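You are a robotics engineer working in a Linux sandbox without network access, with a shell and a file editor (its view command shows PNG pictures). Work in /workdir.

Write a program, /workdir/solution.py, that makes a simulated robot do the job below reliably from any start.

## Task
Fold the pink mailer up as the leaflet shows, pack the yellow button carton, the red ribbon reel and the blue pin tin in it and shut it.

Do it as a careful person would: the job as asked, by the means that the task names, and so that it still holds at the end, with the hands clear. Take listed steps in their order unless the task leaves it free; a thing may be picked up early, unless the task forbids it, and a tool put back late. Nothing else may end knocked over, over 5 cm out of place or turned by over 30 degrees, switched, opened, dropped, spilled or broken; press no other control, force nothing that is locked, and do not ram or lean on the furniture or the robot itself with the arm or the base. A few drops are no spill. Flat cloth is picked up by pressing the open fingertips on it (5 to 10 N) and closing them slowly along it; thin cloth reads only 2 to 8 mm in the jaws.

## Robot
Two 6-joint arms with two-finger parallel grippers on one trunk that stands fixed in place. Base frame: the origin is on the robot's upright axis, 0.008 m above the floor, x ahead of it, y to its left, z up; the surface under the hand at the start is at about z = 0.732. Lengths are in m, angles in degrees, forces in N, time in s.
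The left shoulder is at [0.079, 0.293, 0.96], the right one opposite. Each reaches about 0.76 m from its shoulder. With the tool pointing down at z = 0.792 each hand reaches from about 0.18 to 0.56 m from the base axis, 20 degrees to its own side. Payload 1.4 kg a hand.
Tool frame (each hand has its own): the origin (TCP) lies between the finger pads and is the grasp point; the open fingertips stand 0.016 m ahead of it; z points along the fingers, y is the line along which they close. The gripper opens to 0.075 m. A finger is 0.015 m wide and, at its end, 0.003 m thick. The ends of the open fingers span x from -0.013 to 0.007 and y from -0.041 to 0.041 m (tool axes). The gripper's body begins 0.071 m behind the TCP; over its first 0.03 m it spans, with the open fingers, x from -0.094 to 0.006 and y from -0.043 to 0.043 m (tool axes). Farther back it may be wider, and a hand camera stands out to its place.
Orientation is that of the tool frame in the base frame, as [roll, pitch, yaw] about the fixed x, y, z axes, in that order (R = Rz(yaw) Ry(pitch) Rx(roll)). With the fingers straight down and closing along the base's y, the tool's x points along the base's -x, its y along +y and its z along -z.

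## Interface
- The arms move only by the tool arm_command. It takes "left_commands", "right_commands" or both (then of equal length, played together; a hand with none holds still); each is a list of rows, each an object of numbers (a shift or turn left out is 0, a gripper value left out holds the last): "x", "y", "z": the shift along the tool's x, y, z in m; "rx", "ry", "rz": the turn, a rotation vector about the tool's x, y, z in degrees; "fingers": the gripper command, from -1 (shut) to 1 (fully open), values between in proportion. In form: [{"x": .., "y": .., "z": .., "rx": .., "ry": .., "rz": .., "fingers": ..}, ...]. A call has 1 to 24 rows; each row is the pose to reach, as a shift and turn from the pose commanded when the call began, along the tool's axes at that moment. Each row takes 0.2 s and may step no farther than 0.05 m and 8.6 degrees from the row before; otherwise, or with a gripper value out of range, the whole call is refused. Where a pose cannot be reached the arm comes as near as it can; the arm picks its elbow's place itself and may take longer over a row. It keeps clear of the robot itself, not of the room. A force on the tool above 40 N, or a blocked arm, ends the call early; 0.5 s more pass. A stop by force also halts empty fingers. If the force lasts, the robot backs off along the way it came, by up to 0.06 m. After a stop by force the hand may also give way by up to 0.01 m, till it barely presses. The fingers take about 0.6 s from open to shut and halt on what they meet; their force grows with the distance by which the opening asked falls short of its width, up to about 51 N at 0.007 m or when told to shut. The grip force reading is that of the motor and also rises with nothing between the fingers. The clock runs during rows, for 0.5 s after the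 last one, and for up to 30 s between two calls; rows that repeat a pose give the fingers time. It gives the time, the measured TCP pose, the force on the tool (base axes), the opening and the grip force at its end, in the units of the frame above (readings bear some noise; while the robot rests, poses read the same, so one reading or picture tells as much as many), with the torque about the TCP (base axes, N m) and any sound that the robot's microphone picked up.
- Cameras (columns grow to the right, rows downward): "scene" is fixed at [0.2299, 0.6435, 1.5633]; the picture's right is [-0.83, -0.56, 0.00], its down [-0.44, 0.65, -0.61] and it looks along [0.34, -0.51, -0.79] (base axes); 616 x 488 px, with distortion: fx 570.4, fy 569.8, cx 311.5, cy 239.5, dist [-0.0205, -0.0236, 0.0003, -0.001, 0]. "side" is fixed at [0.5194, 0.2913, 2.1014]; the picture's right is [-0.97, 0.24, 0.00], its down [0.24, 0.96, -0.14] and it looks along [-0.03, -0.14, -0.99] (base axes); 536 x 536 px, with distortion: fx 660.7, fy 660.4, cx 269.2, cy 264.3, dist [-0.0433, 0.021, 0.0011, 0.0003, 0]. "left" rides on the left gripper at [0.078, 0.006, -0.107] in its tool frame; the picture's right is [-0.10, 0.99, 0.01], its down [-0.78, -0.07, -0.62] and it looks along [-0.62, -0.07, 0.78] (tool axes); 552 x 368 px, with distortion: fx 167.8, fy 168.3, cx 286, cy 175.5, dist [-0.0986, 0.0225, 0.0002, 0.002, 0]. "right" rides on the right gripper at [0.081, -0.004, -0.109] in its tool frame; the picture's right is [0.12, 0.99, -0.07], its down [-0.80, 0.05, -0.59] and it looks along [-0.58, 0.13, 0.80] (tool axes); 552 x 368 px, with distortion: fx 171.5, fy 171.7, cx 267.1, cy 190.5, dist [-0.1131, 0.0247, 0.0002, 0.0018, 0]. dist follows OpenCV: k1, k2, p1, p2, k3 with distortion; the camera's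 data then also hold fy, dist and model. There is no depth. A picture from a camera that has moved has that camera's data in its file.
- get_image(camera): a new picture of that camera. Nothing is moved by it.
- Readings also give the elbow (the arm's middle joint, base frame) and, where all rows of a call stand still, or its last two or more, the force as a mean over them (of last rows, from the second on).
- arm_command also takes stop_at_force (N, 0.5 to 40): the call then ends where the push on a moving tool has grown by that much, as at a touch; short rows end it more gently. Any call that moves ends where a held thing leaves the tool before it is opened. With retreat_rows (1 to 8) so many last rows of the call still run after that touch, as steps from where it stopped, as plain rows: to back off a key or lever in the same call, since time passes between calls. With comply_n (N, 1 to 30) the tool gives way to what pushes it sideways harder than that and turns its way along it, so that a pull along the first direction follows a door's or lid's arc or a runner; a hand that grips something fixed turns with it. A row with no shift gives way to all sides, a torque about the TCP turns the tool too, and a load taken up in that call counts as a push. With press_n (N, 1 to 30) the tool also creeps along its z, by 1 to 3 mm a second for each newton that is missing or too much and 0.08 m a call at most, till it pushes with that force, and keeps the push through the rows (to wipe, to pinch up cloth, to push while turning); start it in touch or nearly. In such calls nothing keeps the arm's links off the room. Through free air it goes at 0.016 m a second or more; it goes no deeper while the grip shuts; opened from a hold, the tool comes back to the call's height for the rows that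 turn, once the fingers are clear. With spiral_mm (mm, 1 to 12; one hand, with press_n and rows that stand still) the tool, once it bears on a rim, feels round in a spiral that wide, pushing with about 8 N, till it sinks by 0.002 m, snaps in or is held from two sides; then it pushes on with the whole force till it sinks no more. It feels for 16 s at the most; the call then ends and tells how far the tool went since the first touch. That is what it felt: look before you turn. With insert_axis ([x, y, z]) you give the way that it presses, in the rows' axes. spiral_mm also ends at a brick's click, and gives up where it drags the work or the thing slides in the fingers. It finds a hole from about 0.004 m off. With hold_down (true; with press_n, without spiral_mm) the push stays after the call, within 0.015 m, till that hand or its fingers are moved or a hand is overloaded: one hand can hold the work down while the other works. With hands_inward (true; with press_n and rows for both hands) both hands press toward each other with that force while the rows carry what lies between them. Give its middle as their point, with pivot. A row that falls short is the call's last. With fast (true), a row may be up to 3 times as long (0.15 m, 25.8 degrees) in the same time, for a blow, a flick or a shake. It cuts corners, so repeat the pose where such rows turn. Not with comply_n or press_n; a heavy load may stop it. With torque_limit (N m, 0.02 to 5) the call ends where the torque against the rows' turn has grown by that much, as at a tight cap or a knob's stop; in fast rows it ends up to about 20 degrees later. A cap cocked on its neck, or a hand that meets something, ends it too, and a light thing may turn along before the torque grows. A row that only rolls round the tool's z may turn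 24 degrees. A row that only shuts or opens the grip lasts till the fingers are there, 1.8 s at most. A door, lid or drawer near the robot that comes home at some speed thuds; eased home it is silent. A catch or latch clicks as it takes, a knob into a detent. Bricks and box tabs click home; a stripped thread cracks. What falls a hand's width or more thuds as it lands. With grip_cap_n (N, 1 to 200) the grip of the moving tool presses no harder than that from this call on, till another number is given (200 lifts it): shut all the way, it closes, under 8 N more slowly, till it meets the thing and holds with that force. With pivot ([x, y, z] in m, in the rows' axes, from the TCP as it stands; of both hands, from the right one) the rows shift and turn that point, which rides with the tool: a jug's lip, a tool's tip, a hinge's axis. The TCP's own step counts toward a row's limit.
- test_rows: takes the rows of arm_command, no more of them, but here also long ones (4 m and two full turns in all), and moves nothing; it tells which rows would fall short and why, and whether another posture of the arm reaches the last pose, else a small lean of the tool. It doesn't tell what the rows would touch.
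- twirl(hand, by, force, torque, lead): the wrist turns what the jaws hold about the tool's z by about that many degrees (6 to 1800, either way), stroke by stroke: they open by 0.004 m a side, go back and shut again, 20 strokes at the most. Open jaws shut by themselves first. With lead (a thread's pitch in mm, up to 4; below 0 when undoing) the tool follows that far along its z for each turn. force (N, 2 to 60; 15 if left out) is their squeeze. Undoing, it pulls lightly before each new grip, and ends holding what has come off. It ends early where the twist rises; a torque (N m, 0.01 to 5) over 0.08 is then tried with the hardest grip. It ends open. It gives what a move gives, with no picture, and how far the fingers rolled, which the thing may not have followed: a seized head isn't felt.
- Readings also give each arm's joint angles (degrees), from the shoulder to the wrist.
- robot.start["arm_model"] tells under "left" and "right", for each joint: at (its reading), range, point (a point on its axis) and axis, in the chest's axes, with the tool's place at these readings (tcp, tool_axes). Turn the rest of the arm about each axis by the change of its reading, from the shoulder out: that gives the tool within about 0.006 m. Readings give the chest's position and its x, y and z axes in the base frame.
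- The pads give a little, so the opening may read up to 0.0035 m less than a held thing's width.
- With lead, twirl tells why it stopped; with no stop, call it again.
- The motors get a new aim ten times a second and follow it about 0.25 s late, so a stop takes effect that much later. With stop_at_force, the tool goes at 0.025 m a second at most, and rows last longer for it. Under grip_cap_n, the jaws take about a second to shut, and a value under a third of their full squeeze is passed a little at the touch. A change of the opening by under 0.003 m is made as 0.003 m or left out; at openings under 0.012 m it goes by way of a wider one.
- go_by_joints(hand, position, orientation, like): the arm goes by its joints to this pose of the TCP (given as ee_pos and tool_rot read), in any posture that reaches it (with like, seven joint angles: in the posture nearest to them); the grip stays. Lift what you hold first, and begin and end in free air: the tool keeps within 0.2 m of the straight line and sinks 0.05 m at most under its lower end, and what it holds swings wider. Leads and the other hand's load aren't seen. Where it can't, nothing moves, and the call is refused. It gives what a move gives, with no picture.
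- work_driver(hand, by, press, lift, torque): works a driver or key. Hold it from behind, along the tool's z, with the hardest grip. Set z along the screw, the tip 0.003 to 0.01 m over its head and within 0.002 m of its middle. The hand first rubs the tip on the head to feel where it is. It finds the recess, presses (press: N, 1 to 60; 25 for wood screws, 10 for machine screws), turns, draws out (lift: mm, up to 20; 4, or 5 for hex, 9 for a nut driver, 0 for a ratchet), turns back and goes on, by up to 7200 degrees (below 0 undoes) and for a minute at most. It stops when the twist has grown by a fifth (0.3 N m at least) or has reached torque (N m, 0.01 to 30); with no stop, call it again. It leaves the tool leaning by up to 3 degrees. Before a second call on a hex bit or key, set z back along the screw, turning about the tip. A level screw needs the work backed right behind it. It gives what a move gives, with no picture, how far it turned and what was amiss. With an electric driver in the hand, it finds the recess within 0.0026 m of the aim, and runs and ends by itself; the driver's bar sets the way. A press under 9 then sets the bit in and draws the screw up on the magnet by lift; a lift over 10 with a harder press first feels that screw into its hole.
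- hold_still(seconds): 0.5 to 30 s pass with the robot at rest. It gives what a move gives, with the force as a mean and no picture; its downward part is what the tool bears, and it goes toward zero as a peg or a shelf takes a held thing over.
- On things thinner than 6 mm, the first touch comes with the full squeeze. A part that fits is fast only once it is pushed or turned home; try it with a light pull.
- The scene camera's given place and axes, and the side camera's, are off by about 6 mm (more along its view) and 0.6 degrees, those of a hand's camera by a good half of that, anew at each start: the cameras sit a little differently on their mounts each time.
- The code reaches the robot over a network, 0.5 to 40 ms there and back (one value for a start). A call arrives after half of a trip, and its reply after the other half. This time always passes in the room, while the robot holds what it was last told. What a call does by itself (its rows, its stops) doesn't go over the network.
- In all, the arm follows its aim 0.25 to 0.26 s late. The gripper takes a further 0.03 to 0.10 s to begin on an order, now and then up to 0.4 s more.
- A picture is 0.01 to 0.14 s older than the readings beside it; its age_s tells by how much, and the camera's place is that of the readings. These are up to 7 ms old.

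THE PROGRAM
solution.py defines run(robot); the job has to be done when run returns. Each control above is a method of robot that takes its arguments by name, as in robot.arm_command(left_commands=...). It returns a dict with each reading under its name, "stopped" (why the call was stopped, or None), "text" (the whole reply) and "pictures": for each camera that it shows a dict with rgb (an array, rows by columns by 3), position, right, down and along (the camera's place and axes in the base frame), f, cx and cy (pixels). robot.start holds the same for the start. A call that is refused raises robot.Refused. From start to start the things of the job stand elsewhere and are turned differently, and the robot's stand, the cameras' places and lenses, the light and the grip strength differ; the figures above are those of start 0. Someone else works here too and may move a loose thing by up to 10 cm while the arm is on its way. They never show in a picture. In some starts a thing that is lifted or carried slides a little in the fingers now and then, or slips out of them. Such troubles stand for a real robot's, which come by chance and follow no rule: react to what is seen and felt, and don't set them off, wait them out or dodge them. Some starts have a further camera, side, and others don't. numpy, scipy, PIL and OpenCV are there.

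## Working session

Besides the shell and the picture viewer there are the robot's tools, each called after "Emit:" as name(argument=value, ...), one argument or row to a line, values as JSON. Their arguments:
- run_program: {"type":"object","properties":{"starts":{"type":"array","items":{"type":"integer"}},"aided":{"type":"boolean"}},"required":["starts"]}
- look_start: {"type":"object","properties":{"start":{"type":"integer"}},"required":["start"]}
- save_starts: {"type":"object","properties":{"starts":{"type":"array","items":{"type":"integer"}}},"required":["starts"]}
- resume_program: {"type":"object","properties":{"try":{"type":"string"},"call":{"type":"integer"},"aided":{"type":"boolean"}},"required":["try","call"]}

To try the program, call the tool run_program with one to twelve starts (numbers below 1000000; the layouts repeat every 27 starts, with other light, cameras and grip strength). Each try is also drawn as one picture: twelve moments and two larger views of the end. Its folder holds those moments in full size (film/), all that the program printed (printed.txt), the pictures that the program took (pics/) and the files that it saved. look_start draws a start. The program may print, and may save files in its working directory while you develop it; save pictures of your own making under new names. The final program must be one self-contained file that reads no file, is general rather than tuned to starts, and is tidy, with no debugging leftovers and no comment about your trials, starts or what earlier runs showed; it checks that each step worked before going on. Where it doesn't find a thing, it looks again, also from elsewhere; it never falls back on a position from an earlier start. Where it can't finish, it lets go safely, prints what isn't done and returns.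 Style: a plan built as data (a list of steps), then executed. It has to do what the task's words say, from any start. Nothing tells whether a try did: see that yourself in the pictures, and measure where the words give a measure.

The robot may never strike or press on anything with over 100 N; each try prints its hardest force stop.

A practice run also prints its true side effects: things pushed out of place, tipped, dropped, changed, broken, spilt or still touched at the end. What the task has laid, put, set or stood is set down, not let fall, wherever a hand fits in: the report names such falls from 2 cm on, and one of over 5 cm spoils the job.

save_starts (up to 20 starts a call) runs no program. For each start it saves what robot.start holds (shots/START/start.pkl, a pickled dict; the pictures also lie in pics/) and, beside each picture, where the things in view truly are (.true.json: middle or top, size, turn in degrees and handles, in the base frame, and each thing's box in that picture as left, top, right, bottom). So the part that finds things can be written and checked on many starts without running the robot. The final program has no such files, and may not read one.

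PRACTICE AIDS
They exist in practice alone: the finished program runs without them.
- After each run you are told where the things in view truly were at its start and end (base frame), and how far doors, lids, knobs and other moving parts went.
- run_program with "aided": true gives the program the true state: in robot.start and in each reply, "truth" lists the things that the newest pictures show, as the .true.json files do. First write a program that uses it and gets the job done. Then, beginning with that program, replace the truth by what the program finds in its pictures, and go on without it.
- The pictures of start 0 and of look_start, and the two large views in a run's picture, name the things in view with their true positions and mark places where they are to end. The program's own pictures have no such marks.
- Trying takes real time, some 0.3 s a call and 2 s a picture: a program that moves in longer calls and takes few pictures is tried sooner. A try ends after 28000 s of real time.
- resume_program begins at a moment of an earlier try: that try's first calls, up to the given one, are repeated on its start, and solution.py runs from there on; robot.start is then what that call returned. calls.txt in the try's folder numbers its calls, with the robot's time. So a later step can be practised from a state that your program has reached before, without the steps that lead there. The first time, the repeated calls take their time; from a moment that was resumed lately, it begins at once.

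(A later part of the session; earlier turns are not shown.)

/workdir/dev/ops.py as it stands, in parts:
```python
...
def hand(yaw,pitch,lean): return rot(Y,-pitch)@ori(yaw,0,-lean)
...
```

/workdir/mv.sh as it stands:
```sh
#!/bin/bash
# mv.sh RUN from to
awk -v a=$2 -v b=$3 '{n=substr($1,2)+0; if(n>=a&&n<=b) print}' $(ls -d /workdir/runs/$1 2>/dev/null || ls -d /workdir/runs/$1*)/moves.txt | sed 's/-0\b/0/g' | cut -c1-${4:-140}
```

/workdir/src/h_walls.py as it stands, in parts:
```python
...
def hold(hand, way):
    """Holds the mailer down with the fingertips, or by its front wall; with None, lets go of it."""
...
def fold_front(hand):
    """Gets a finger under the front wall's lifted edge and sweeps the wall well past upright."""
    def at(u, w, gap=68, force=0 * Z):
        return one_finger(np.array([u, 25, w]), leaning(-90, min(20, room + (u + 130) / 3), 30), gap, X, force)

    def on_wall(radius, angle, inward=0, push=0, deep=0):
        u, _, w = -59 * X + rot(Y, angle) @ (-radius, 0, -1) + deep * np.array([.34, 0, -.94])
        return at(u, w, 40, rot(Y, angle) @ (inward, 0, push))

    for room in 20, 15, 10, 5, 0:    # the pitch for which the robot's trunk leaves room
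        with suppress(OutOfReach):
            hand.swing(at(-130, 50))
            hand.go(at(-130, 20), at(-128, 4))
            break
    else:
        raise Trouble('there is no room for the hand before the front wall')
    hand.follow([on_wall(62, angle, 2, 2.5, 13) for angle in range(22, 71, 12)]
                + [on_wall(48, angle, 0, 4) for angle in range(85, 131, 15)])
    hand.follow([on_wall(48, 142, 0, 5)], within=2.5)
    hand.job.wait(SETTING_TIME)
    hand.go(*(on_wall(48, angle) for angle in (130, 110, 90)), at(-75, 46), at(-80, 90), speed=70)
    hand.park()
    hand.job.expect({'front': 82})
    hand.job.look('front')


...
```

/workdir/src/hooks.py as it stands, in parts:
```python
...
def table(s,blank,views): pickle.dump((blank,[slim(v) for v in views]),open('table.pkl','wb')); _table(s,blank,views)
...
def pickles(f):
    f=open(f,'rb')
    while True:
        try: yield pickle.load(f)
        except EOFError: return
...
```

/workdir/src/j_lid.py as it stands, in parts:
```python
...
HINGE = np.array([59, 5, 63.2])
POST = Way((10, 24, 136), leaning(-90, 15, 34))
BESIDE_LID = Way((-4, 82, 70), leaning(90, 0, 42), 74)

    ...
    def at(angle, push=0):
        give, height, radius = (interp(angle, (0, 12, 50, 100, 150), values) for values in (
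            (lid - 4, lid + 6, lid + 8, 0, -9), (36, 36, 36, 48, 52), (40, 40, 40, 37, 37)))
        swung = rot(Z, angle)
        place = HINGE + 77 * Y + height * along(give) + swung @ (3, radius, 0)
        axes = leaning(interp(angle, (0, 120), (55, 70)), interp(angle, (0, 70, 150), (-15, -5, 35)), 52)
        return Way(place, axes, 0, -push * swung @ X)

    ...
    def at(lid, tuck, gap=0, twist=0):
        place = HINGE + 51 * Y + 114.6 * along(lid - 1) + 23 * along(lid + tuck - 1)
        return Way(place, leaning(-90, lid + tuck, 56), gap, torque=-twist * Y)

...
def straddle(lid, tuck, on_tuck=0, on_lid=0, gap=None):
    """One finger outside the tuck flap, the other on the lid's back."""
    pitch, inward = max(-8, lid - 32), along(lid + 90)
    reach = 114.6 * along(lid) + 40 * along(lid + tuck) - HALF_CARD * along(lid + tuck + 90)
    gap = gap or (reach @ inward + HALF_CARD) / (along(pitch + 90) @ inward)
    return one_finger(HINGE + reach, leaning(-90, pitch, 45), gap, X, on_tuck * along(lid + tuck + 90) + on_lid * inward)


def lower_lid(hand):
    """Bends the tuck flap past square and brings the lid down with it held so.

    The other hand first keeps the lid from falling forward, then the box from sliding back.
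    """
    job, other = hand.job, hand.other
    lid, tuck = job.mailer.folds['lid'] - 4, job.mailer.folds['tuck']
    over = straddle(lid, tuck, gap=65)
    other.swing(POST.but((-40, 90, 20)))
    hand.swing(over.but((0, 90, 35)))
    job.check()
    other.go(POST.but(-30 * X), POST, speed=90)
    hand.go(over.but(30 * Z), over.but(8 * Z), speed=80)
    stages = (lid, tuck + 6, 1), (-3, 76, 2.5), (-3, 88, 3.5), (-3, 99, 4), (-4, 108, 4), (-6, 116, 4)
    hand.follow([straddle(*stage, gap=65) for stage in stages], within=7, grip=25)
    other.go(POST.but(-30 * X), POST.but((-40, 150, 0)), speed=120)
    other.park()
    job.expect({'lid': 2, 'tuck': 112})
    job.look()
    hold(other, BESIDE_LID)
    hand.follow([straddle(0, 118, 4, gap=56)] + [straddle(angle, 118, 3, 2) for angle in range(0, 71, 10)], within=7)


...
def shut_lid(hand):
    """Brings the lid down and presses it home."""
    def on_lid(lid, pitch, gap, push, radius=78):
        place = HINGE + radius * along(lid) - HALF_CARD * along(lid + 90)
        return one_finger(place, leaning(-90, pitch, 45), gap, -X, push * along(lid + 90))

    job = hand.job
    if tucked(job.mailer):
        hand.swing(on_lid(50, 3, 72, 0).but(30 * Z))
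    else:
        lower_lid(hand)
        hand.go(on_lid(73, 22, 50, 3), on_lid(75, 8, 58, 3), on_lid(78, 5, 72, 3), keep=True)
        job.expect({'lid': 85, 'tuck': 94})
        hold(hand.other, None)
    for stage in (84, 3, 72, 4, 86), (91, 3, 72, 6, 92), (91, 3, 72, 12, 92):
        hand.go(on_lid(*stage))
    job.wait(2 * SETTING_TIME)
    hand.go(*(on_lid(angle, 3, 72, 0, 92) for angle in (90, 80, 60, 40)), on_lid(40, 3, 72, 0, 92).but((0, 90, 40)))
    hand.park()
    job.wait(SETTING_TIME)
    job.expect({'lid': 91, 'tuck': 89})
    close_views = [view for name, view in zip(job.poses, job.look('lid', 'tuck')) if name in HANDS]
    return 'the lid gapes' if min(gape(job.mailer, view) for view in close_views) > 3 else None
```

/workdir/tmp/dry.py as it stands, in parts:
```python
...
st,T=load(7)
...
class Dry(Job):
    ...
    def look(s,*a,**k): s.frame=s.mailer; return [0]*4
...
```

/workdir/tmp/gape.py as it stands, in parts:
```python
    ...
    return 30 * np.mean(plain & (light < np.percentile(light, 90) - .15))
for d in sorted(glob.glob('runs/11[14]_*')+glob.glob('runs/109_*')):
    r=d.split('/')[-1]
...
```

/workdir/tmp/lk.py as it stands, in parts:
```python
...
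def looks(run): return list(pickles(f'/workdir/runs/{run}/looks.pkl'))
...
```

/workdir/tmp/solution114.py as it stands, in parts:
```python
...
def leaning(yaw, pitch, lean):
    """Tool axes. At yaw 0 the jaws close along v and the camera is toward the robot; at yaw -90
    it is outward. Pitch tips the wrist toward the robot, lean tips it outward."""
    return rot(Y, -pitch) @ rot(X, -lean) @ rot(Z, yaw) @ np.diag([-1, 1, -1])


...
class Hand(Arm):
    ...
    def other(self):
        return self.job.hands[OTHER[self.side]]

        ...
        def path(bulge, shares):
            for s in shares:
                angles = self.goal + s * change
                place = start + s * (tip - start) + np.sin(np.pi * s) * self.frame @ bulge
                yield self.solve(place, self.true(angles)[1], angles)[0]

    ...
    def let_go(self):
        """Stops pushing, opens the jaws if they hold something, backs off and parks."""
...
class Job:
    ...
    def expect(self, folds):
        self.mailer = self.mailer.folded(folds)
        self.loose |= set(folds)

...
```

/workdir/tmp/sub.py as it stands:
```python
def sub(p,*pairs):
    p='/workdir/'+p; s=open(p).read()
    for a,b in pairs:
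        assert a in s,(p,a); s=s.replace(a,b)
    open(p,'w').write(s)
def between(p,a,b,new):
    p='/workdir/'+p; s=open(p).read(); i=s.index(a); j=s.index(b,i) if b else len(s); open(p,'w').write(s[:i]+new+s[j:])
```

```bash
cd /workdir && ./mv.sh 124_start37 1226 1282 | cut -d' ' -f2- | sed 's/^[a-z_]*//' | awk 'NR<8||/=/'; echo; ./mv.sh 124_start37 1312 1380 | cut -d' ' -f2- | sed 's/^[a-z_]*//'
```

```text
:86 r 56,7,183 e9,2,1 f-1,0,-2 g56 c-1,0,0,-1 tuck=85
:86 r 56,7,183 e9,2,1 f-1,0,-2 g56 c-1,0,0,-1 
:86 r 49,6,186 e1,1,3 f-1,0,-2 g56 c-1,0,0,-1 tuck=82
:86 r 36,5,186 e-5,0,2 f-2,-1,-2 g44 c-1,0,0,-1 
:86 r 13,-2,184 e-8,-7,9 f1,0,-4 g44 c-1,0,0,-1 tuck=92
:86 r 13,-2,177 e-8,-7,2 f0,1,-3 g44 c-1,0,0,-1 tuck=104
:86 r 16,2,177 e-4,-3,3 f0,1,-3 g44 c-1,0,0,-1 Lwing=91
:86 r 3,6,164 e0,1,1 f1,1,-4 g46 c-1,0,0,-1 tuck=120
:86 r -12,11,139 e1,6,-10 f1,1,-2 g46 c-1,0,0,-1 tuck=122
:86 r -13,11,138 e-1,6,-11 f1,1,-1 g46 c-1,0,0,-1 tuck=119
:86 r -15,10,142 e-2,5,-8 f1,1,0 g46 c-1,0,0,-1 lid=-5 tuck=115
:86 r -13,7,147 e0,2,-2 f1,0,-1 g46 c-1,0,0,-1 tuck=109
:86 r -28,11,126 e-2,6,-10 f1,0,1 g46 c-1,0,0,-1 tuck=69

:80 r 59,4,175 e-2,-1,2 f0,1,-1 g66 c4,1,0,-3 tuck=94
:80 r 58,6,191 e-1,1,5 f1,0,-4 g66 c4,1,0,-3 tuck=74
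:80 r 55,9,172 e-2,4,-6 f1,0,-4 g66 c5,1,0,-4 tuck=96
:80 r 54,9,171 e-3,4,-7 f1,1,-3 g66 c5,1,0,-4 
:80 r 58,5,181 e1,0,3 f1,0,-5 g66 c5,1,0,-3 tuck=85
:80 r 57,5,167 e-1,0,-3 f2,0,-4 g66 c5,1,0,-3 tuck=102
:80 r 61,4,156 e1,-1,-9 f1,1,-2 g66 c5,1,0,-3 tuck=116
:80 r 62,4,160 e2,-1,-5 f1,1,-1 g66 c5,1,0,-3 tuck=112
:80 r 73,4,170 e8,-1,10 f1,0,-3 g66 c5,1,0,-3 tuck=105
:80 r 66,7,157 e1,2,-3 f0,0,-2 g66 c5,1,0,-3 tuck=119
:81 l -30,177,135 e0,3,-1 f1,-2,1 g0 c5,1,0,-3 
:82 l 0,191,130 e0,1,0 f0,-1,0 g0 c5,1,0,-3 
:33 l -3,132,121 e1,3,-1 f0,-1,0 g72 c-1,0,0,0 
:35 l -8,92,80 e-4,0,-1 f1,-1,1 g72 c0,0,0,1 
:36 l -6,83,64 e-2,1,-6 f0,0,-17 g72 c0,0,0,1 Lwing=95
:36 l -6,82,63 e-2,0,-7 f0,0,-17 g72 c0,0,0,1 
:86 r 55,6,158 e5,1,2 f1,-1,-2 g55 c0,1,0,1 
:86 r 46,7,155 e4,2,-3 f-2,0,-1 g37 c-1,1,0,0 Lwing=92 tuck=125
:86 r 42,7,155 e15,2,5 f-3,-1,-2 g38 c-3,2,0,-1 
:86 r 41,7,155 e15,2,5 f-4,-2,-2 g38 c-3,2,0,-1 
:86 r 39,6,154 e13,1,4 f-5,-2,-2 g38 c-3,2,0,-2 
:86 r 39,6,155 e13,1,5 f-6,-2,-3 g38 c-3,2,0,-2 
:86 r 34,5,152 e21,0,13 f-7,-3,-5 g43 c-4,1,0,-2 
:86 r 32,5,151 e19,0,12 f-8,-4,-6 g43 c-4,1,0,-2 
:86 r 28,3,147 e15,-2,7 f-9,-4,-6 g43 c-4,1,0,-2 Lwing=96 lid=2
:86 r 27,3,147 e14,-2,7 f-10,-4,-6 g43 c-4,1,0,-2 
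- r 34,4,149 e7,1,2 f-1,0,0 g43 c-4,1,0,-2 
- r 32,38,237 e2,-1,6 f0,0,-1 g42 c-5,1,4,-2 Lwing=93 lid=-2 tuck=72
```

```bash
cd /workdir && grep -n -B3 -A5 "^FOR_PACKING" src/g_survey.py; sed -n '/^class Needs/,/^FOR_/p;/def best_spot/,/^def /p' src/g_survey.py
```

```text
140-FOR_EARS = Needs(370, 90, [(245, 180, 65), (-35, 230, 72), (85, 230, 72)])
141-FOR_SIDE_WALL = {'right': Needs(376, 100, [(-12, -235, 40), (-59, 200, 70)]),
142-                 'left': Needs(376, 130, [(-90, 310, 65), (20, 310, 65), (-59, -170, 30)])}
143:FOR_PACKING = Needs(376, 20, [(-45, -80, 65), (45, -80, 70), (0, 200, 80),
144-                              *((u, -160, 20) for u in (110, 160, 210, 260))])
145-
146-
147-def reaching(hand, place):
148-    """Shut fingertips at a place in the mailer's frame, leaning as that distance asks."""
    def best_spot(self, mailer, needs):
        """Where the mailer stands on the table, clear of all else, and meets the needs best."""
        shape = replace(mailer, origin=0 * Z, yaw=0).balls()[:, :3]
        base, shape = shape[(abs(shape) < (125, 95, 3)).all(1)], shape[shape[:, 2] < 80]
        room = np.array(needs.room)

        def gaps(chart, points, spot):
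            return self.at(chart, points @ rot(Z, spot[2]).T + spot)

        def cost(spot):
            x, y, yaw = spot
            halfway = np.add(spot, (*mailer.origin[:2], mailer.yaw)) / 2
            clear = gaps(self.to_things, shape, spot).min()
            lacks = np.r_[(20 - clear) / 4, 6 - clear, (6 - gaps(self.to_things, shape, halfway).min()) / 2,
                          (4 - gaps(self.to_edge, base, spot).min()) / 2, (needs.least_x - x) / 2,
                          (room[:, 2] - gaps(self.to_things, room, spot)) / 6]
            return norm(np.r_[(x - 385) / 10, (y - needs.y) / 30, (yaw - y / 25) / 3, np.maximum(lacks, 0)])

        x, y, yaw = min(product(range(350, 471, 6), range(0, 281, 7), range(-12, 28, 3)), key=cost)
        return replace(mailer, origin=np.array([x, y, mailer.origin[2]]), yaw=yaw)


@dataclass
class Needs:
class Needs:
    """What a stage of the work asks of the mailer's place: the least x, the best y, and circles
    """What a stage of the work asks of the mailer's place: the least x, the best y, and circles
    (u, v, radius) that the hands need free."""
    (u, v, radius) that the hands need free."""
    least_x: float
    least_x: float
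    y: float
    y: float
    room: list
    room: list




FOR_FRONT_WALL = Needs(382, 90, [(0, 160, 60)])
FOR_FRONT_WALL = Needs(382, 90, [(0, 160, 60)])
FOR_BACK_WALL = Needs(350, 90, [(-59, 200, 60), (100, -205, 25)])
FOR_EARS = Needs(370, 90, [(245, 180, 65), (-35, 230, 72), (85, 230, 72)])
FOR_SIDE_WALL = {'right': Needs(376, 100, [(-12, -235, 40), (-59, 200, 70)]),
                 'left': Needs(376, 130, [(-90, 310, 65), (20, 310, 65), (-59, -170, 30)])}
FOR_PACKING = Needs(376, 20, [(-45, -80, 65), (45, -80, 70), (0, 200, 80),
                              *((u, -160, 20) for u in (110, 160, 210, 260))])


def reaching(hand, place):
```

```bash
cd /workdir && python3 - <<'E'
import sys; sys.path[:0]=['tmp']
from sub import *
sub('src/j_lid.py',("BESIDE_LID = Way(","STOP = Way((67, 34, 32), leaning(0, -9, 46))\nBESIDE_LID = Way("),
('''    hold(other, BESIDE_LID)
''','''    other.go(STOP.but((22, 90, 35)), STOP.but(22 * X), speed=100)
    other.go(STOP, speed=30)
'''),
('''        job.expect({'lid': 85, 'tuck': 94})
        hold(hand.other, None)
''','''        hand.other.go(STOP.but(22 * X), STOP.but((22, 90, 60)), PARK, speed=100)
'''),
("[straddle(0, 118, 4, gap=56)] + [straddle(angle, 118, 3, 2) for angle in range(0, 71, 10)]","[straddle(0, 116, 4, gap=56)] + [straddle(angle, 115, 3, 2.5) for angle in range(0, 71, 10)]"))
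import glob
from lk import *
for d in sorted(glob.glob('runs/11[14]_*')+glob.glob('runs/109_*')):
    try: T=list(pickles(d+'/table.pkl'))[0]; m=looks(d[5:])[-1]['after']
    except Exception as e: print(e); continue
    if m.folds['lid']>40: print(d[14:],[int(T.at(T.to_things,m.origin+rot(Z,m.yaw)@p)) for p in ((145,100,0),(165,195,0))],end=' ')
E
echo; OMP_NUM_THREADS=1 python3 tmp/dry.py 24 28 "[(385,100,3),(390,10,-5),(425,60,0),(420,150,5),(445,69,0)]" 2>&1 | tail -5
```

```text
(385, 100, 3) 24:rLidBody@31+4 25:lLidBody@31+6 27:lLidBody@78+8
(390, 10, -5) 24:rLidBody@31+4 25:lLidBody@31+6 27:lLidBody@78+8
(425, 60, 0) 24:rLidBody@31+4 25:lLidBody@31+6 27:rLidArm@20+8,lLidBody@78+8
(420, 150, 5) 24:rLidBody@31+4 25:lJ4@28-10,lLidBody@31+6 27:rJ@76-11,lLidBody@78+8,rJ@79-16,rJ@81-13
(445, 69, 0) 24:rLidBody@31+4 25:lJ4@28-10,lJ4@29-12,lLidBody@31+6 27:rLidArm@20+8,lLidBody@78+8,rJ@79-11Traceback (most recent call last):
  File "<stdin>", line 18, in <module>
AttributeError: 'tuple' object has no attribute 'at'
```

```bash
cd /workdir && python3 - <<'E'
import sys; sys.path[:0]=['tmp']
import glob
from lk import *
for d in sorted(glob.glob('runs/11[14]_*')+glob.glob('runs/109_*')):
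    try: T=list(pickles(d+'/table.pkl'))[0]; m=looks(d[5:])[-1]['after']
    except Exception as e: print(e); continue
    T=[t for t in T if hasattr(t,'to_things')][0]
    if m.folds['lid']>40: print(d[14:],[int(T.at(T.to_things,m.origin+rot(Z,m.yaw)@p)) for p in ((145,100,0),(165,195,0))],end=' ')
E
grep -n "table.pkl" src/hooks.py | cut -c1-200
```

```text
81:def table(s,blank,views): pickle.dump((blank,[slim(v) for v in views]),open('table.pkl','wb')); _table(s,blank,views)Traceback (most recent call last):
  File "<stdin>", line 7, in <module>
IndexError: list index out of range
```

Emit:
resume_program(
  try="114_start37",
  call=1023,
  aided=true,
)

```text
start 37: the program ran to its end; ended at 1081 s after 395 calls; force stops 0; side effects: none; picture: runs/125_start37/film.png
truly, at the start (base frame, m): pink mailer middle [0.402, 0.138, 0.749], turned -104.0 degrees; yellow button carton middle [0.51, -0.096, 0.764], turned 128.0 degrees; pink mailer inside top [0.406, 0.137, 0.75], turned -104.0 degrees; red ribbon reel middle [0.338, -0.173, 0.764], turned 88.0 degrees; blue pin tin middle [0.409, -0.143, 0.764], turned 123.0 degrees; pink mailer front wall middle [0.314, 0.16, 0.749], turned to 0.0 degrees (shut 90.0, open 0.0); pink mailer right front ear middle [0.288, 0.047, 0.749], turned to -0.0 degrees (shut 90.0, open 0.0); pink mailer right outer wall middle [0.372, 0.017, 0.749], turned to -0.0 degrees (shut 90.0, open 0.0); pink mailer right wall top middle [0.364, -0.017, 0.749], turned to 0.0 degrees (shut 90.0, open 0.0); pink mailer left front ear middle [0.343, 0.272, 0.749], turned to -0.0 degrees (shut 90.0, open 0.0); pink mailer right inner wall middle [0.355, -0.05, 0.749], turned to 0.0 degrees (shut 90.0,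 open 0.0); pink mailer back wall middle [0.49, 0.116, 0.749], turned to -0.0 degrees (shut 90.0, open 0.0); pink mailer left outer wall middle [0.432, 0.259, 0.749], turned to -0.0 degrees (shut 90.0, open 0.0); pink mailer right back ear middle [0.461, 0.004, 0.749], turned to 0.0 degrees (shut 90.0, open 0.0); pink mailer left wall top middle [0.441, 0.293, 0.749], turned to 0.0 degrees (shut 90.0, open 0.0); pink mailer left back ear middle [0.517, 0.229, 0.749], turned to 0.0 degrees (shut 90.0, open 0.0)
truly, at the end (base frame, m): pink mailer middle [0.417, 0.11, 0.749], turned -101.0 degrees; yellow button carton middle [0.413, 0.053, 0.758], turned -15.0 degrees; pink mailer inside top [0.421, 0.109, 0.75], turned -101.0 degrees; red ribbon reel middle [0.446, 0.152, 0.758], turned 36.0 degrees; blue pin tin middle [0.402, 0.119, 0.758], turned 79.0 degrees; pink mailer left lid wing middle [0.465, 0.184, 0.869], turned to 90.5 degrees (shut 90.0, open 0.0); pink mailer right lid wing middle [0.435, 0.023, 0.869], turned to 89.0 degrees (shut 90.0, open 0.0); pink mailer left wall top middle [0.433, 0.198, 0.811], turned to 92.6 degrees (shut 90.0, open 0.0); pink mailer right wall top middle [0.4, 0.021, 0.811], turned to 93.0 degrees (shut 90.0, open 0.0); pink mailer left outer wall middle [0.434, 0.202, 0.78], turned to 89.6 degrees (shut 90.0, open 0.0); pink mailer right outer wall middle [0.4, 0.018, 0.78], turned to 89.6 degrees (shut 90.0, open 0.0); pink mailer left inner wall middle [0.433, 0.195, 0.78], turned to 86.7 degrees (shut 90.0, open 0.0); notions board middle [0.421, -0.147, 0.752], turned -62.0 degrees; pink mailer right inner wall middle [0.401, 0.025, 0.78], turned to 86.3 degrees (shut 90.0, open 0.0); pink mailer tuck flap middle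 [0.446, 0.104, 0.938], turned to 62.9 degrees (shut 90.0, open 0.0); pink mailer lid middle [0.473, 0.099, 0.869], turned to 2.1 degrees (shut 90.0, open 0.0)
truly, parts that move: pink mailer front wall turns from 90 (shut) to 0 (open) degrees: 0 at the start, 0 to 91.2 on the way, 89.9 at the end; pink mailer right front ear turns from 90 (shut) to 0 (open) degrees: -0 at the start, -0 to 89.5 on the way, 89.5 at the end; pink mailer right outer wall turns from 90 (shut) to 0 (open) degrees: -0 at the start, -0 to 89.6 on the way, 89.6 at the end; pink mailer right wall top turns from 90 (shut) to 0 (open) degrees: 0 at the start, 0 to 93.1 on the way, 93 at the end; pink mailer left front ear turns from 90 (shut) to 0 (open) degrees: -0 at the start, -0 to 89.5 on the way, 89.5 at the end; pink mailer right inner wall turns from 90 (shut) to 0 (open) degrees: 0 at the start, 0 to 86.3 on the way, 86.3 at the end; pink mailer back wall turns from 90 (shut) to 0 (open) degrees: -0 at the start, -0 to 91.2 on the way, 89.9 at the end; pink mailer left outer wall turns from 90 (shut) to 0 (open) degrees: -0 at the start, -0 to 90.4 on the way, 89.6 at the end
shut the lid: the lid gapes
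shut the lid: the left hand cannot reach that far
```

```bash
cd /workdir && d=$(ls -dt runs/*_start37 | head -1); cut -c1-200 $d/log.txt | tail -n +9 | grep -v "look" | head -22; awk '/raise_lid/{p=1} p' $d/moves.txt | awk '/lower_lid/{p=1} p' | sed 's/-0\b/0/g' | cut -d' ' -f2- | sed 's/^[a-z_]*//' | tail -n +4 | head -42
```

```text
#1170 883s [26] bend_tuck left ok 382,101,3 tuck=59
#1266 961s [27] shut_lid right FAIL the lid gapes 397,104,-0 lid=54 tuck=48
#1303 1000s [] raise_lid right ok 400,104,-1 lid=-9
#1348 1041s [26] bend_tuck left ok 400,98,-2 lid=-2 tuck=60
#1394 1070s [27] shut_lid right FAIL OutOfReach('the left hand cannot reach that far')['shut_lid:133', 'lower_lid:86', 'go:137'] 413,96,-11 lid=7 tuck=106
#1410 1081s GAVE UP
#1410 1081s end real 643 cpu 28
:79 r 62,4,212 e-2,-1,8 f1,0,-2 g64 c-1,0,0,0 
:81 r 61,5,194 e0,0,1 f0,0,-1 g64 c2,0,0,-2 tuck=67
:81 r 58,6,178 e-2,1,-8 f-1,0,-1 g64 c8,-1,0,-6 lid=4 tuck=83
:81 r 57,7,179 e-3,2,-7 f-1,1,0 g64 c9,-1,0,-6 
:81 r 61,3,192 e2,-2,5 f0,1,-2 g64 c9,-1,0,-6 tuck=64
:81 r 58,6,178 e0,1,0 f0,0,-3 g64 c12,-2,0,-9 lid=7 tuck=79
:81 r 59,5,174 e1,0,4 f1,0,-4 g64 c12,-2,0,-9 tuck=84
:81 r 62,3,169 e2,-2,4 f1,0,-4 g64 c12,-2,0,-9 tuck=93
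:81 r 65,3,162 e0,-2,2 f1,1,-4 g64 c12,-2,0,-9 tuck=106
:82 l -29,176,135 e1,2,-1 f0,-1,0 g0 c12,-2,0,-9 
:83 l 0,191,130 e0,1,0 f0,-1,0 g0 c12,-2,0,-9 
- l -40,190,131 e1,0,0 f0,0,0 g0 c0,1,0,0 
- l -58,207,228 e2,3,3 f0,-1,-1 g0 c0,1,0,0 
- l -2,191,128 e-2,1,-2 f0,0,1 g0 c0,1,0,0 
- r 53,-13,175 e1,-5,12 f1,-1,-2 g64 c0,1,0,0 lid=12 tuck=71
- r 64,26,251 e1,-1,4 f0,0,-1 g64 c0,1,0,0 lid=2 tuck=63
- r -2,192,127 e-2,2,-3 f0,0,1 g3 c0,1,0,0 
```

```bash
cd /workdir && python3 - <<'E'
import sys; sys.path[:0]=['tmp']
from sub import *
sub('src/j_lid.py',("POST = Way((10, 24, 136)","POST = Way((4, 24, 140)"),
("(-3, 76, 2.5), (-3, 88, 3.5), (-3, 99, 4), (-4, 108, 4), (-6, 116, 4)","(0, 76, 2.5), (0, 88, 3.5), (0, 99, 4), (-2, 108, 4), (-5, 116, 4)"),
('''    job.expect({'lid': 2, 'tuck': 112})
    job.look()
    other.go(STOP.but((22, 90, 35)), STOP.but(22 * X), speed=100)
    other.go(STOP, speed=30)
''','''    with suppress(OutOfReach):
        other.go(STOP.but((32, 80, 35)), STOP.but(28 * X), STOP, speed=60)
'''),
('''        hand.other.go(STOP.but(22 * X), STOP.but((22, 90, 60)), PARK, speed=100)
''','''        hand.other.let_go()
'''))
sub('src/g_survey.py',("(45, -80, 70), (0, 200, 80),","(45, -80, 70), (0, 200, 80), (150, 110, 50),"))
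E
OMP_NUM_THREADS=1 python3 tmp/dry.py 26 28 "[(385,100,3),(390,10,-5),(400,98,-2),(425,60,0),(420,150,5),(445,69,0)]" 2>&1 | tail -6
```

```text
(385, 100, 3) 27:lLidCam@85-7,lLidBody@85+6,rLidBody@86-14,lLidCam@133-4,lLidBody@133+6
(390, 10, -5) 27:lLidCam@85-7,lLidBody@85+6,rLidBody@86-14,lLidCam@133-4,lLidBody@133+6
(400, 98, -2) 27:lLidCam@85-7,lLidBody@85+6,rLidBody@86-14,lLidCam@133-4,lLidBody@133+5
(425, 60, 0) 27:rLidArm@20+8,lLidCam@85-7,lLidBody@85+6,rLidBody@86-14,lLidCam@133-4,lLidBody@133+6
(420, 150, 5) 27:rJ@76-11,rJ@79-16,rJ@81-13,lJ4@85-10,lLidCam@85-7,lLidBody@85+6,rLidBody@86-15,lLidCam@133-4,lLidBody@133+5
(445, 69, 0) 27:rLidArm@20+8,rJ@79-11,lLidCam@85-6,lLidBody@85+6,rLidBody@86-15,lLidCam@133-4,lLidBody@133+6
```

Emit:
resume_program(
  try="114_start37",
  call=1023,
  aided=true,
)

```text
start 37: the program ran to its end; ended at 1127 s after 427 calls; force stops 0; side effects: none; picture: runs/126_start37/film.png
truly, at the start (base frame, m): pink mailer middle [0.402, 0.138, 0.749], turned -104.0 degrees; yellow button carton middle [0.51, -0.096, 0.764], turned 128.0 degrees; pink mailer inside top [0.406, 0.137, 0.75], turned -104.0 degrees; red ribbon reel middle [0.338, -0.173, 0.764], turned 88.0 degrees; blue pin tin middle [0.409, -0.143, 0.764], turned 123.0 degrees; pink mailer front wall middle [0.314, 0.16, 0.749], turned to 0.0 degrees (shut 90.0, open 0.0); pink mailer right front ear middle [0.288, 0.047, 0.749], turned to -0.0 degrees (shut 90.0, open 0.0); pink mailer right outer wall middle [0.372, 0.017, 0.749], turned to -0.0 degrees (shut 90.0, open 0.0); pink mailer right wall top middle [0.364, -0.017, 0.749], turned to 0.0 degrees (shut 90.0, open 0.0); pink mailer left front ear middle [0.343, 0.272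, 0.749], turned to -0.0 degrees (shut 90.0, open 0.0); pink mailer right inner wall middle [0.355, -0.05, 0.749], turned to 0.0 degrees (shut 90.0, open 0.0); pink mailer back wall middle [0.49, 0.116, 0.749], turned to -0.0 degrees (shut 90.0, open 0.0); pink mailer left outer wall middle [0.432, 0.259, 0.749], turned to -0.0 degrees (shut 90.0, open 0.0); pink mailer right back ear middle [0.461, 0.004, 0.749], turned to 0.0 degrees (shut 90.0, open 0.0); pink mailer left wall top middle [0.441, 0.293, 0.749], turned to 0.0 degrees (shut 90.0, open 0.0); pink mailer left back ear middle [0.517, 0.229, 0.749], turned to 0.0 degrees (shut 90.0, open 0.0)
truly, at the end (base frame, m): pink mailer middle [0.403, 0.104, 0.749], turned -89.0 degrees; yellow button carton middle [0.411, 0.046, 0.758], turned -3.0 degrees; red ribbon reel middle [0.426, 0.152, 0.758], turned 46.0 degrees; blue pin tin middle [0.388, 0.111, 0.758], turned 88.0 degrees; pink mailer right lid wing middle [0.4, 0.022, 0.825], turned to 89.0 degrees (shut 90.0, open 0.0); pink mailer right wall top middle [0.404, 0.014, 0.811], turned to 92.9 degrees (shut 90.0, open 0.0); pink mailer left lid wing middle [0.398, 0.186, 0.825], turned to 90.7 degrees (shut 90.0, open 0.0); pink mailer left wall top middle [0.402, 0.195, 0.811], turned to 92.5 degrees (shut 90.0, open 0.0); pink mailer right outer wall middle [0.404, 0.011, 0.78], turned to 89.6 degrees (shut 90.0, open 0.0); notions board middle [0.421, -0.147, 0.752], turned -62.0 degrees; pink mailer right inner wall middle [0.404, 0.018, 0.78], turned to 86.4 degrees (shut 90.0, open 0.0); pink mailer left outer wall middle [0.402, 0.198, 0.78], turned to 89.6 degrees (shut 90.0, open 0.0); pink mailer left inner wall middle [0.402, 0.191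, 0.78], turned to 86.9 degrees (shut 90.0, open 0.0); pink mailer tuck flap middle [0.339, 0.103, 0.87], turned to 48.0 degrees (shut 90.0, open 0.0); pink mailer lid middle [0.413, 0.105, 0.844], turned to 54.4 degrees (shut 90.0, open 0.0); pink mailer front wall middle [0.344, 0.104, 0.78], turned to 91.0 degrees (shut 90.0, open 0.0)
truly, parts that move: pink mailer front wall turns from 90 (shut) to 0 (open) degrees: 0 at the start, 0 to 91.2 on the way, 91 at the end; pink mailer right front ear turns from 90 (shut) to 0 (open) degrees: -0 at the start, -0 to 89.5 on the way, 89.5 at the end; pink mailer right outer wall turns from 90 (shut) to 0 (open) degrees: -0 at the start, -0 to 89.6 on the way, 89.6 at the end; pink mailer right wall top turns from 90 (shut) to 0 (open) degrees: 0 at the start, 0 to 93.1 on the way, 92.9 at the end; pink mailer left front ear turns from 90 (shut) to 0 (open) degrees: -0 at the start, -0 to 89.5 on the way, 89.5 at the end; pink mailer right inner wall turns from 90 (shut) to 0 (open) degrees: 0 at the start, 0 to 86.4 on the way, 86.4 at the end; pink mailer back wall turns from 90 (shut) to 0 (open) degrees: -0 at the start, -0 to 91.2 on the way, 91.2 at the end; pink mailer left outer wall turns from 90 (shut) to 0 (open) degrees: -0 at the start, -0 to 90.4 on the way, 89.6 at the end
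shut the lid: the lid gapes
shut the lid: the lid gapes
```

```bash
cd /workdir && d=$(ls -dt runs/*_start37 | head -1); cut -c1-200 $d/log.txt | tail -n +9 | grep -v "look" | head -22; awk '/raise_lid/{p=1} p' $d/moves.txt | awk '/lower_lid/{p=1} p' | sed 's/-0\b/0/g' | cut -d' ' -f2- | sed 's/^[a-z_]*//' | tail -n +4 | head -36
```

```text
#1174 885s [26] bend_tuck left ok 383,101,2 tuck=59
#1268 965s [27] shut_lid right FAIL the lid gapes 386,101,1 lid=54 tuck=48
#1305 1004s [] raise_lid right ok 390,101,-0 lid=-8
#1350 1047s [26] bend_tuck left ok 390,96,-1 lid=-2 tuck=60
#1438 1125s [27] shut_lid right FAIL the lid gapes 398,93,1 lid=54 tuck=48
#1442 1125s GAVE UP
#1442 1125s end real 764 cpu 31
:79 r 60,5,197 e-4,0,-7 f0,1,2 g64 c0,0,0,0 
:81 r 59,5,188 e-2,0,-4 f0,0,0 g64 c3,-1,0,-3 lid=4 tuck=66
:81 r 53,8,185 e0,3,1 f0,0,-2 g64 c7,-2,0,-6 lid=7
:81 r 50,8,172 e-1,3,-5 f0,0,-3 g64 c9,-1,0,-8 tuck=86
:81 r 55,5,171 e3,0,3 f1,1,-4 g64 c9,-1,0,-8 
:81 r 62,0,170 e6,-5,6 f1,1,-4 g64 c9,-1,0,-8 tuck=91
:81 r 56,3,162 e0,-2,-2 f1,1,-3 g64 c14,-3,0,-5 lid=13 tuck=100
:81 r 60,6,161 e-3,1,1 f2,0,-4 g64 c17,-4,0,-5 
:82 l -35,177,139 e1,3,-1 f0,-1,1 g0 c18,-4,0,-5 
:83 l -1,191,130 e-1,1,0 f1,-1,0 g0 c18,-4,0,-5 
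:85 l 79,34,36 e12,0,4 f-2,0,-1 g0 c14,-6,0,-2 lid=10
:86 r 47,7,155 e-3,2,-3 f2,0,-3 g56 c14,-6,0,-1 lid=16 tuck=107
:86 r 30,5,155 e-11,0,-5 f1,1,-2 g41 c13,-6,0,-1 lid=20 tuck=102
:86 r 30,6,155 e-11,1,-5 f2,1,-2 g38 c13,-6,0,-1 
:86 r 37,5,161 e-4,0,1 f2,0,-3 g38 c13,-6,0,-1 lid=14
:86 r 23,5,151 e-2,0,0 f2,0,-2 g41 c13,-6,0,-1 lid=24 tuck=99
:86 r 13,6,140 e1,1,-1 f2,0,-2 g45 c13,-6,0,-1 lid=32
:86 r 2,6,129 e2,1,-1 f2,0,-2 g45 c13,-6,0,-1 lid=41
:86 r -9,6,118 e2,1,-1 f2,-1,-2 g45 c13,-6,0,-1 lid=49 tuck=95
:86 r -17,6,106 e2,1,1 f3,-1,-2 g44 c13,-6,0,-1 lid=58
:86 r -23,5,95 e2,0,3 f4,-2,-3 g44 c13,-6,0,-1 lid=63
:86 r -28,2,80 e1,-3,4 f4,-2,-3 g44 c16,-3,0,-1 lid=71
:132 r -45,4,79 e8,-1,1 f-1,0,-2 g72 c12,-5,0,1 lid=76 tuck=61
:133 l 77,34,36 e1,0,0 f0,0,0 g0 c12,-5,0,1 
:133 l 83,71,124 e3,1,4 f0,-1,-2 g0 c10,-6,0,1 
:133 l -2,191,130 e-2,1,0 f1,-1,0 g0 c10,-6,0,1 
:135 r -60,8,68 e2,3,-4 f-2,0,-3 g72 c9,-6,0,2 lid=86 tuck=56
:135 r -64,2,64 e5,-3,3 f-1,1,-6 g72 c9,-6,0,2 tuck=51
:135 r -64,4,61 e5,-1,0 f-1,2,-11 g72 c9,-6,0,2 tuck=44
:137 r -34,94,172 e1,-1,-1 f0,0,1 g72 c9,-6,0,2 lid=54 tuck=48
:138 r -2,193,127 e-2,3,-3 f0,0,1 g13 c9,-6,0,2 
```

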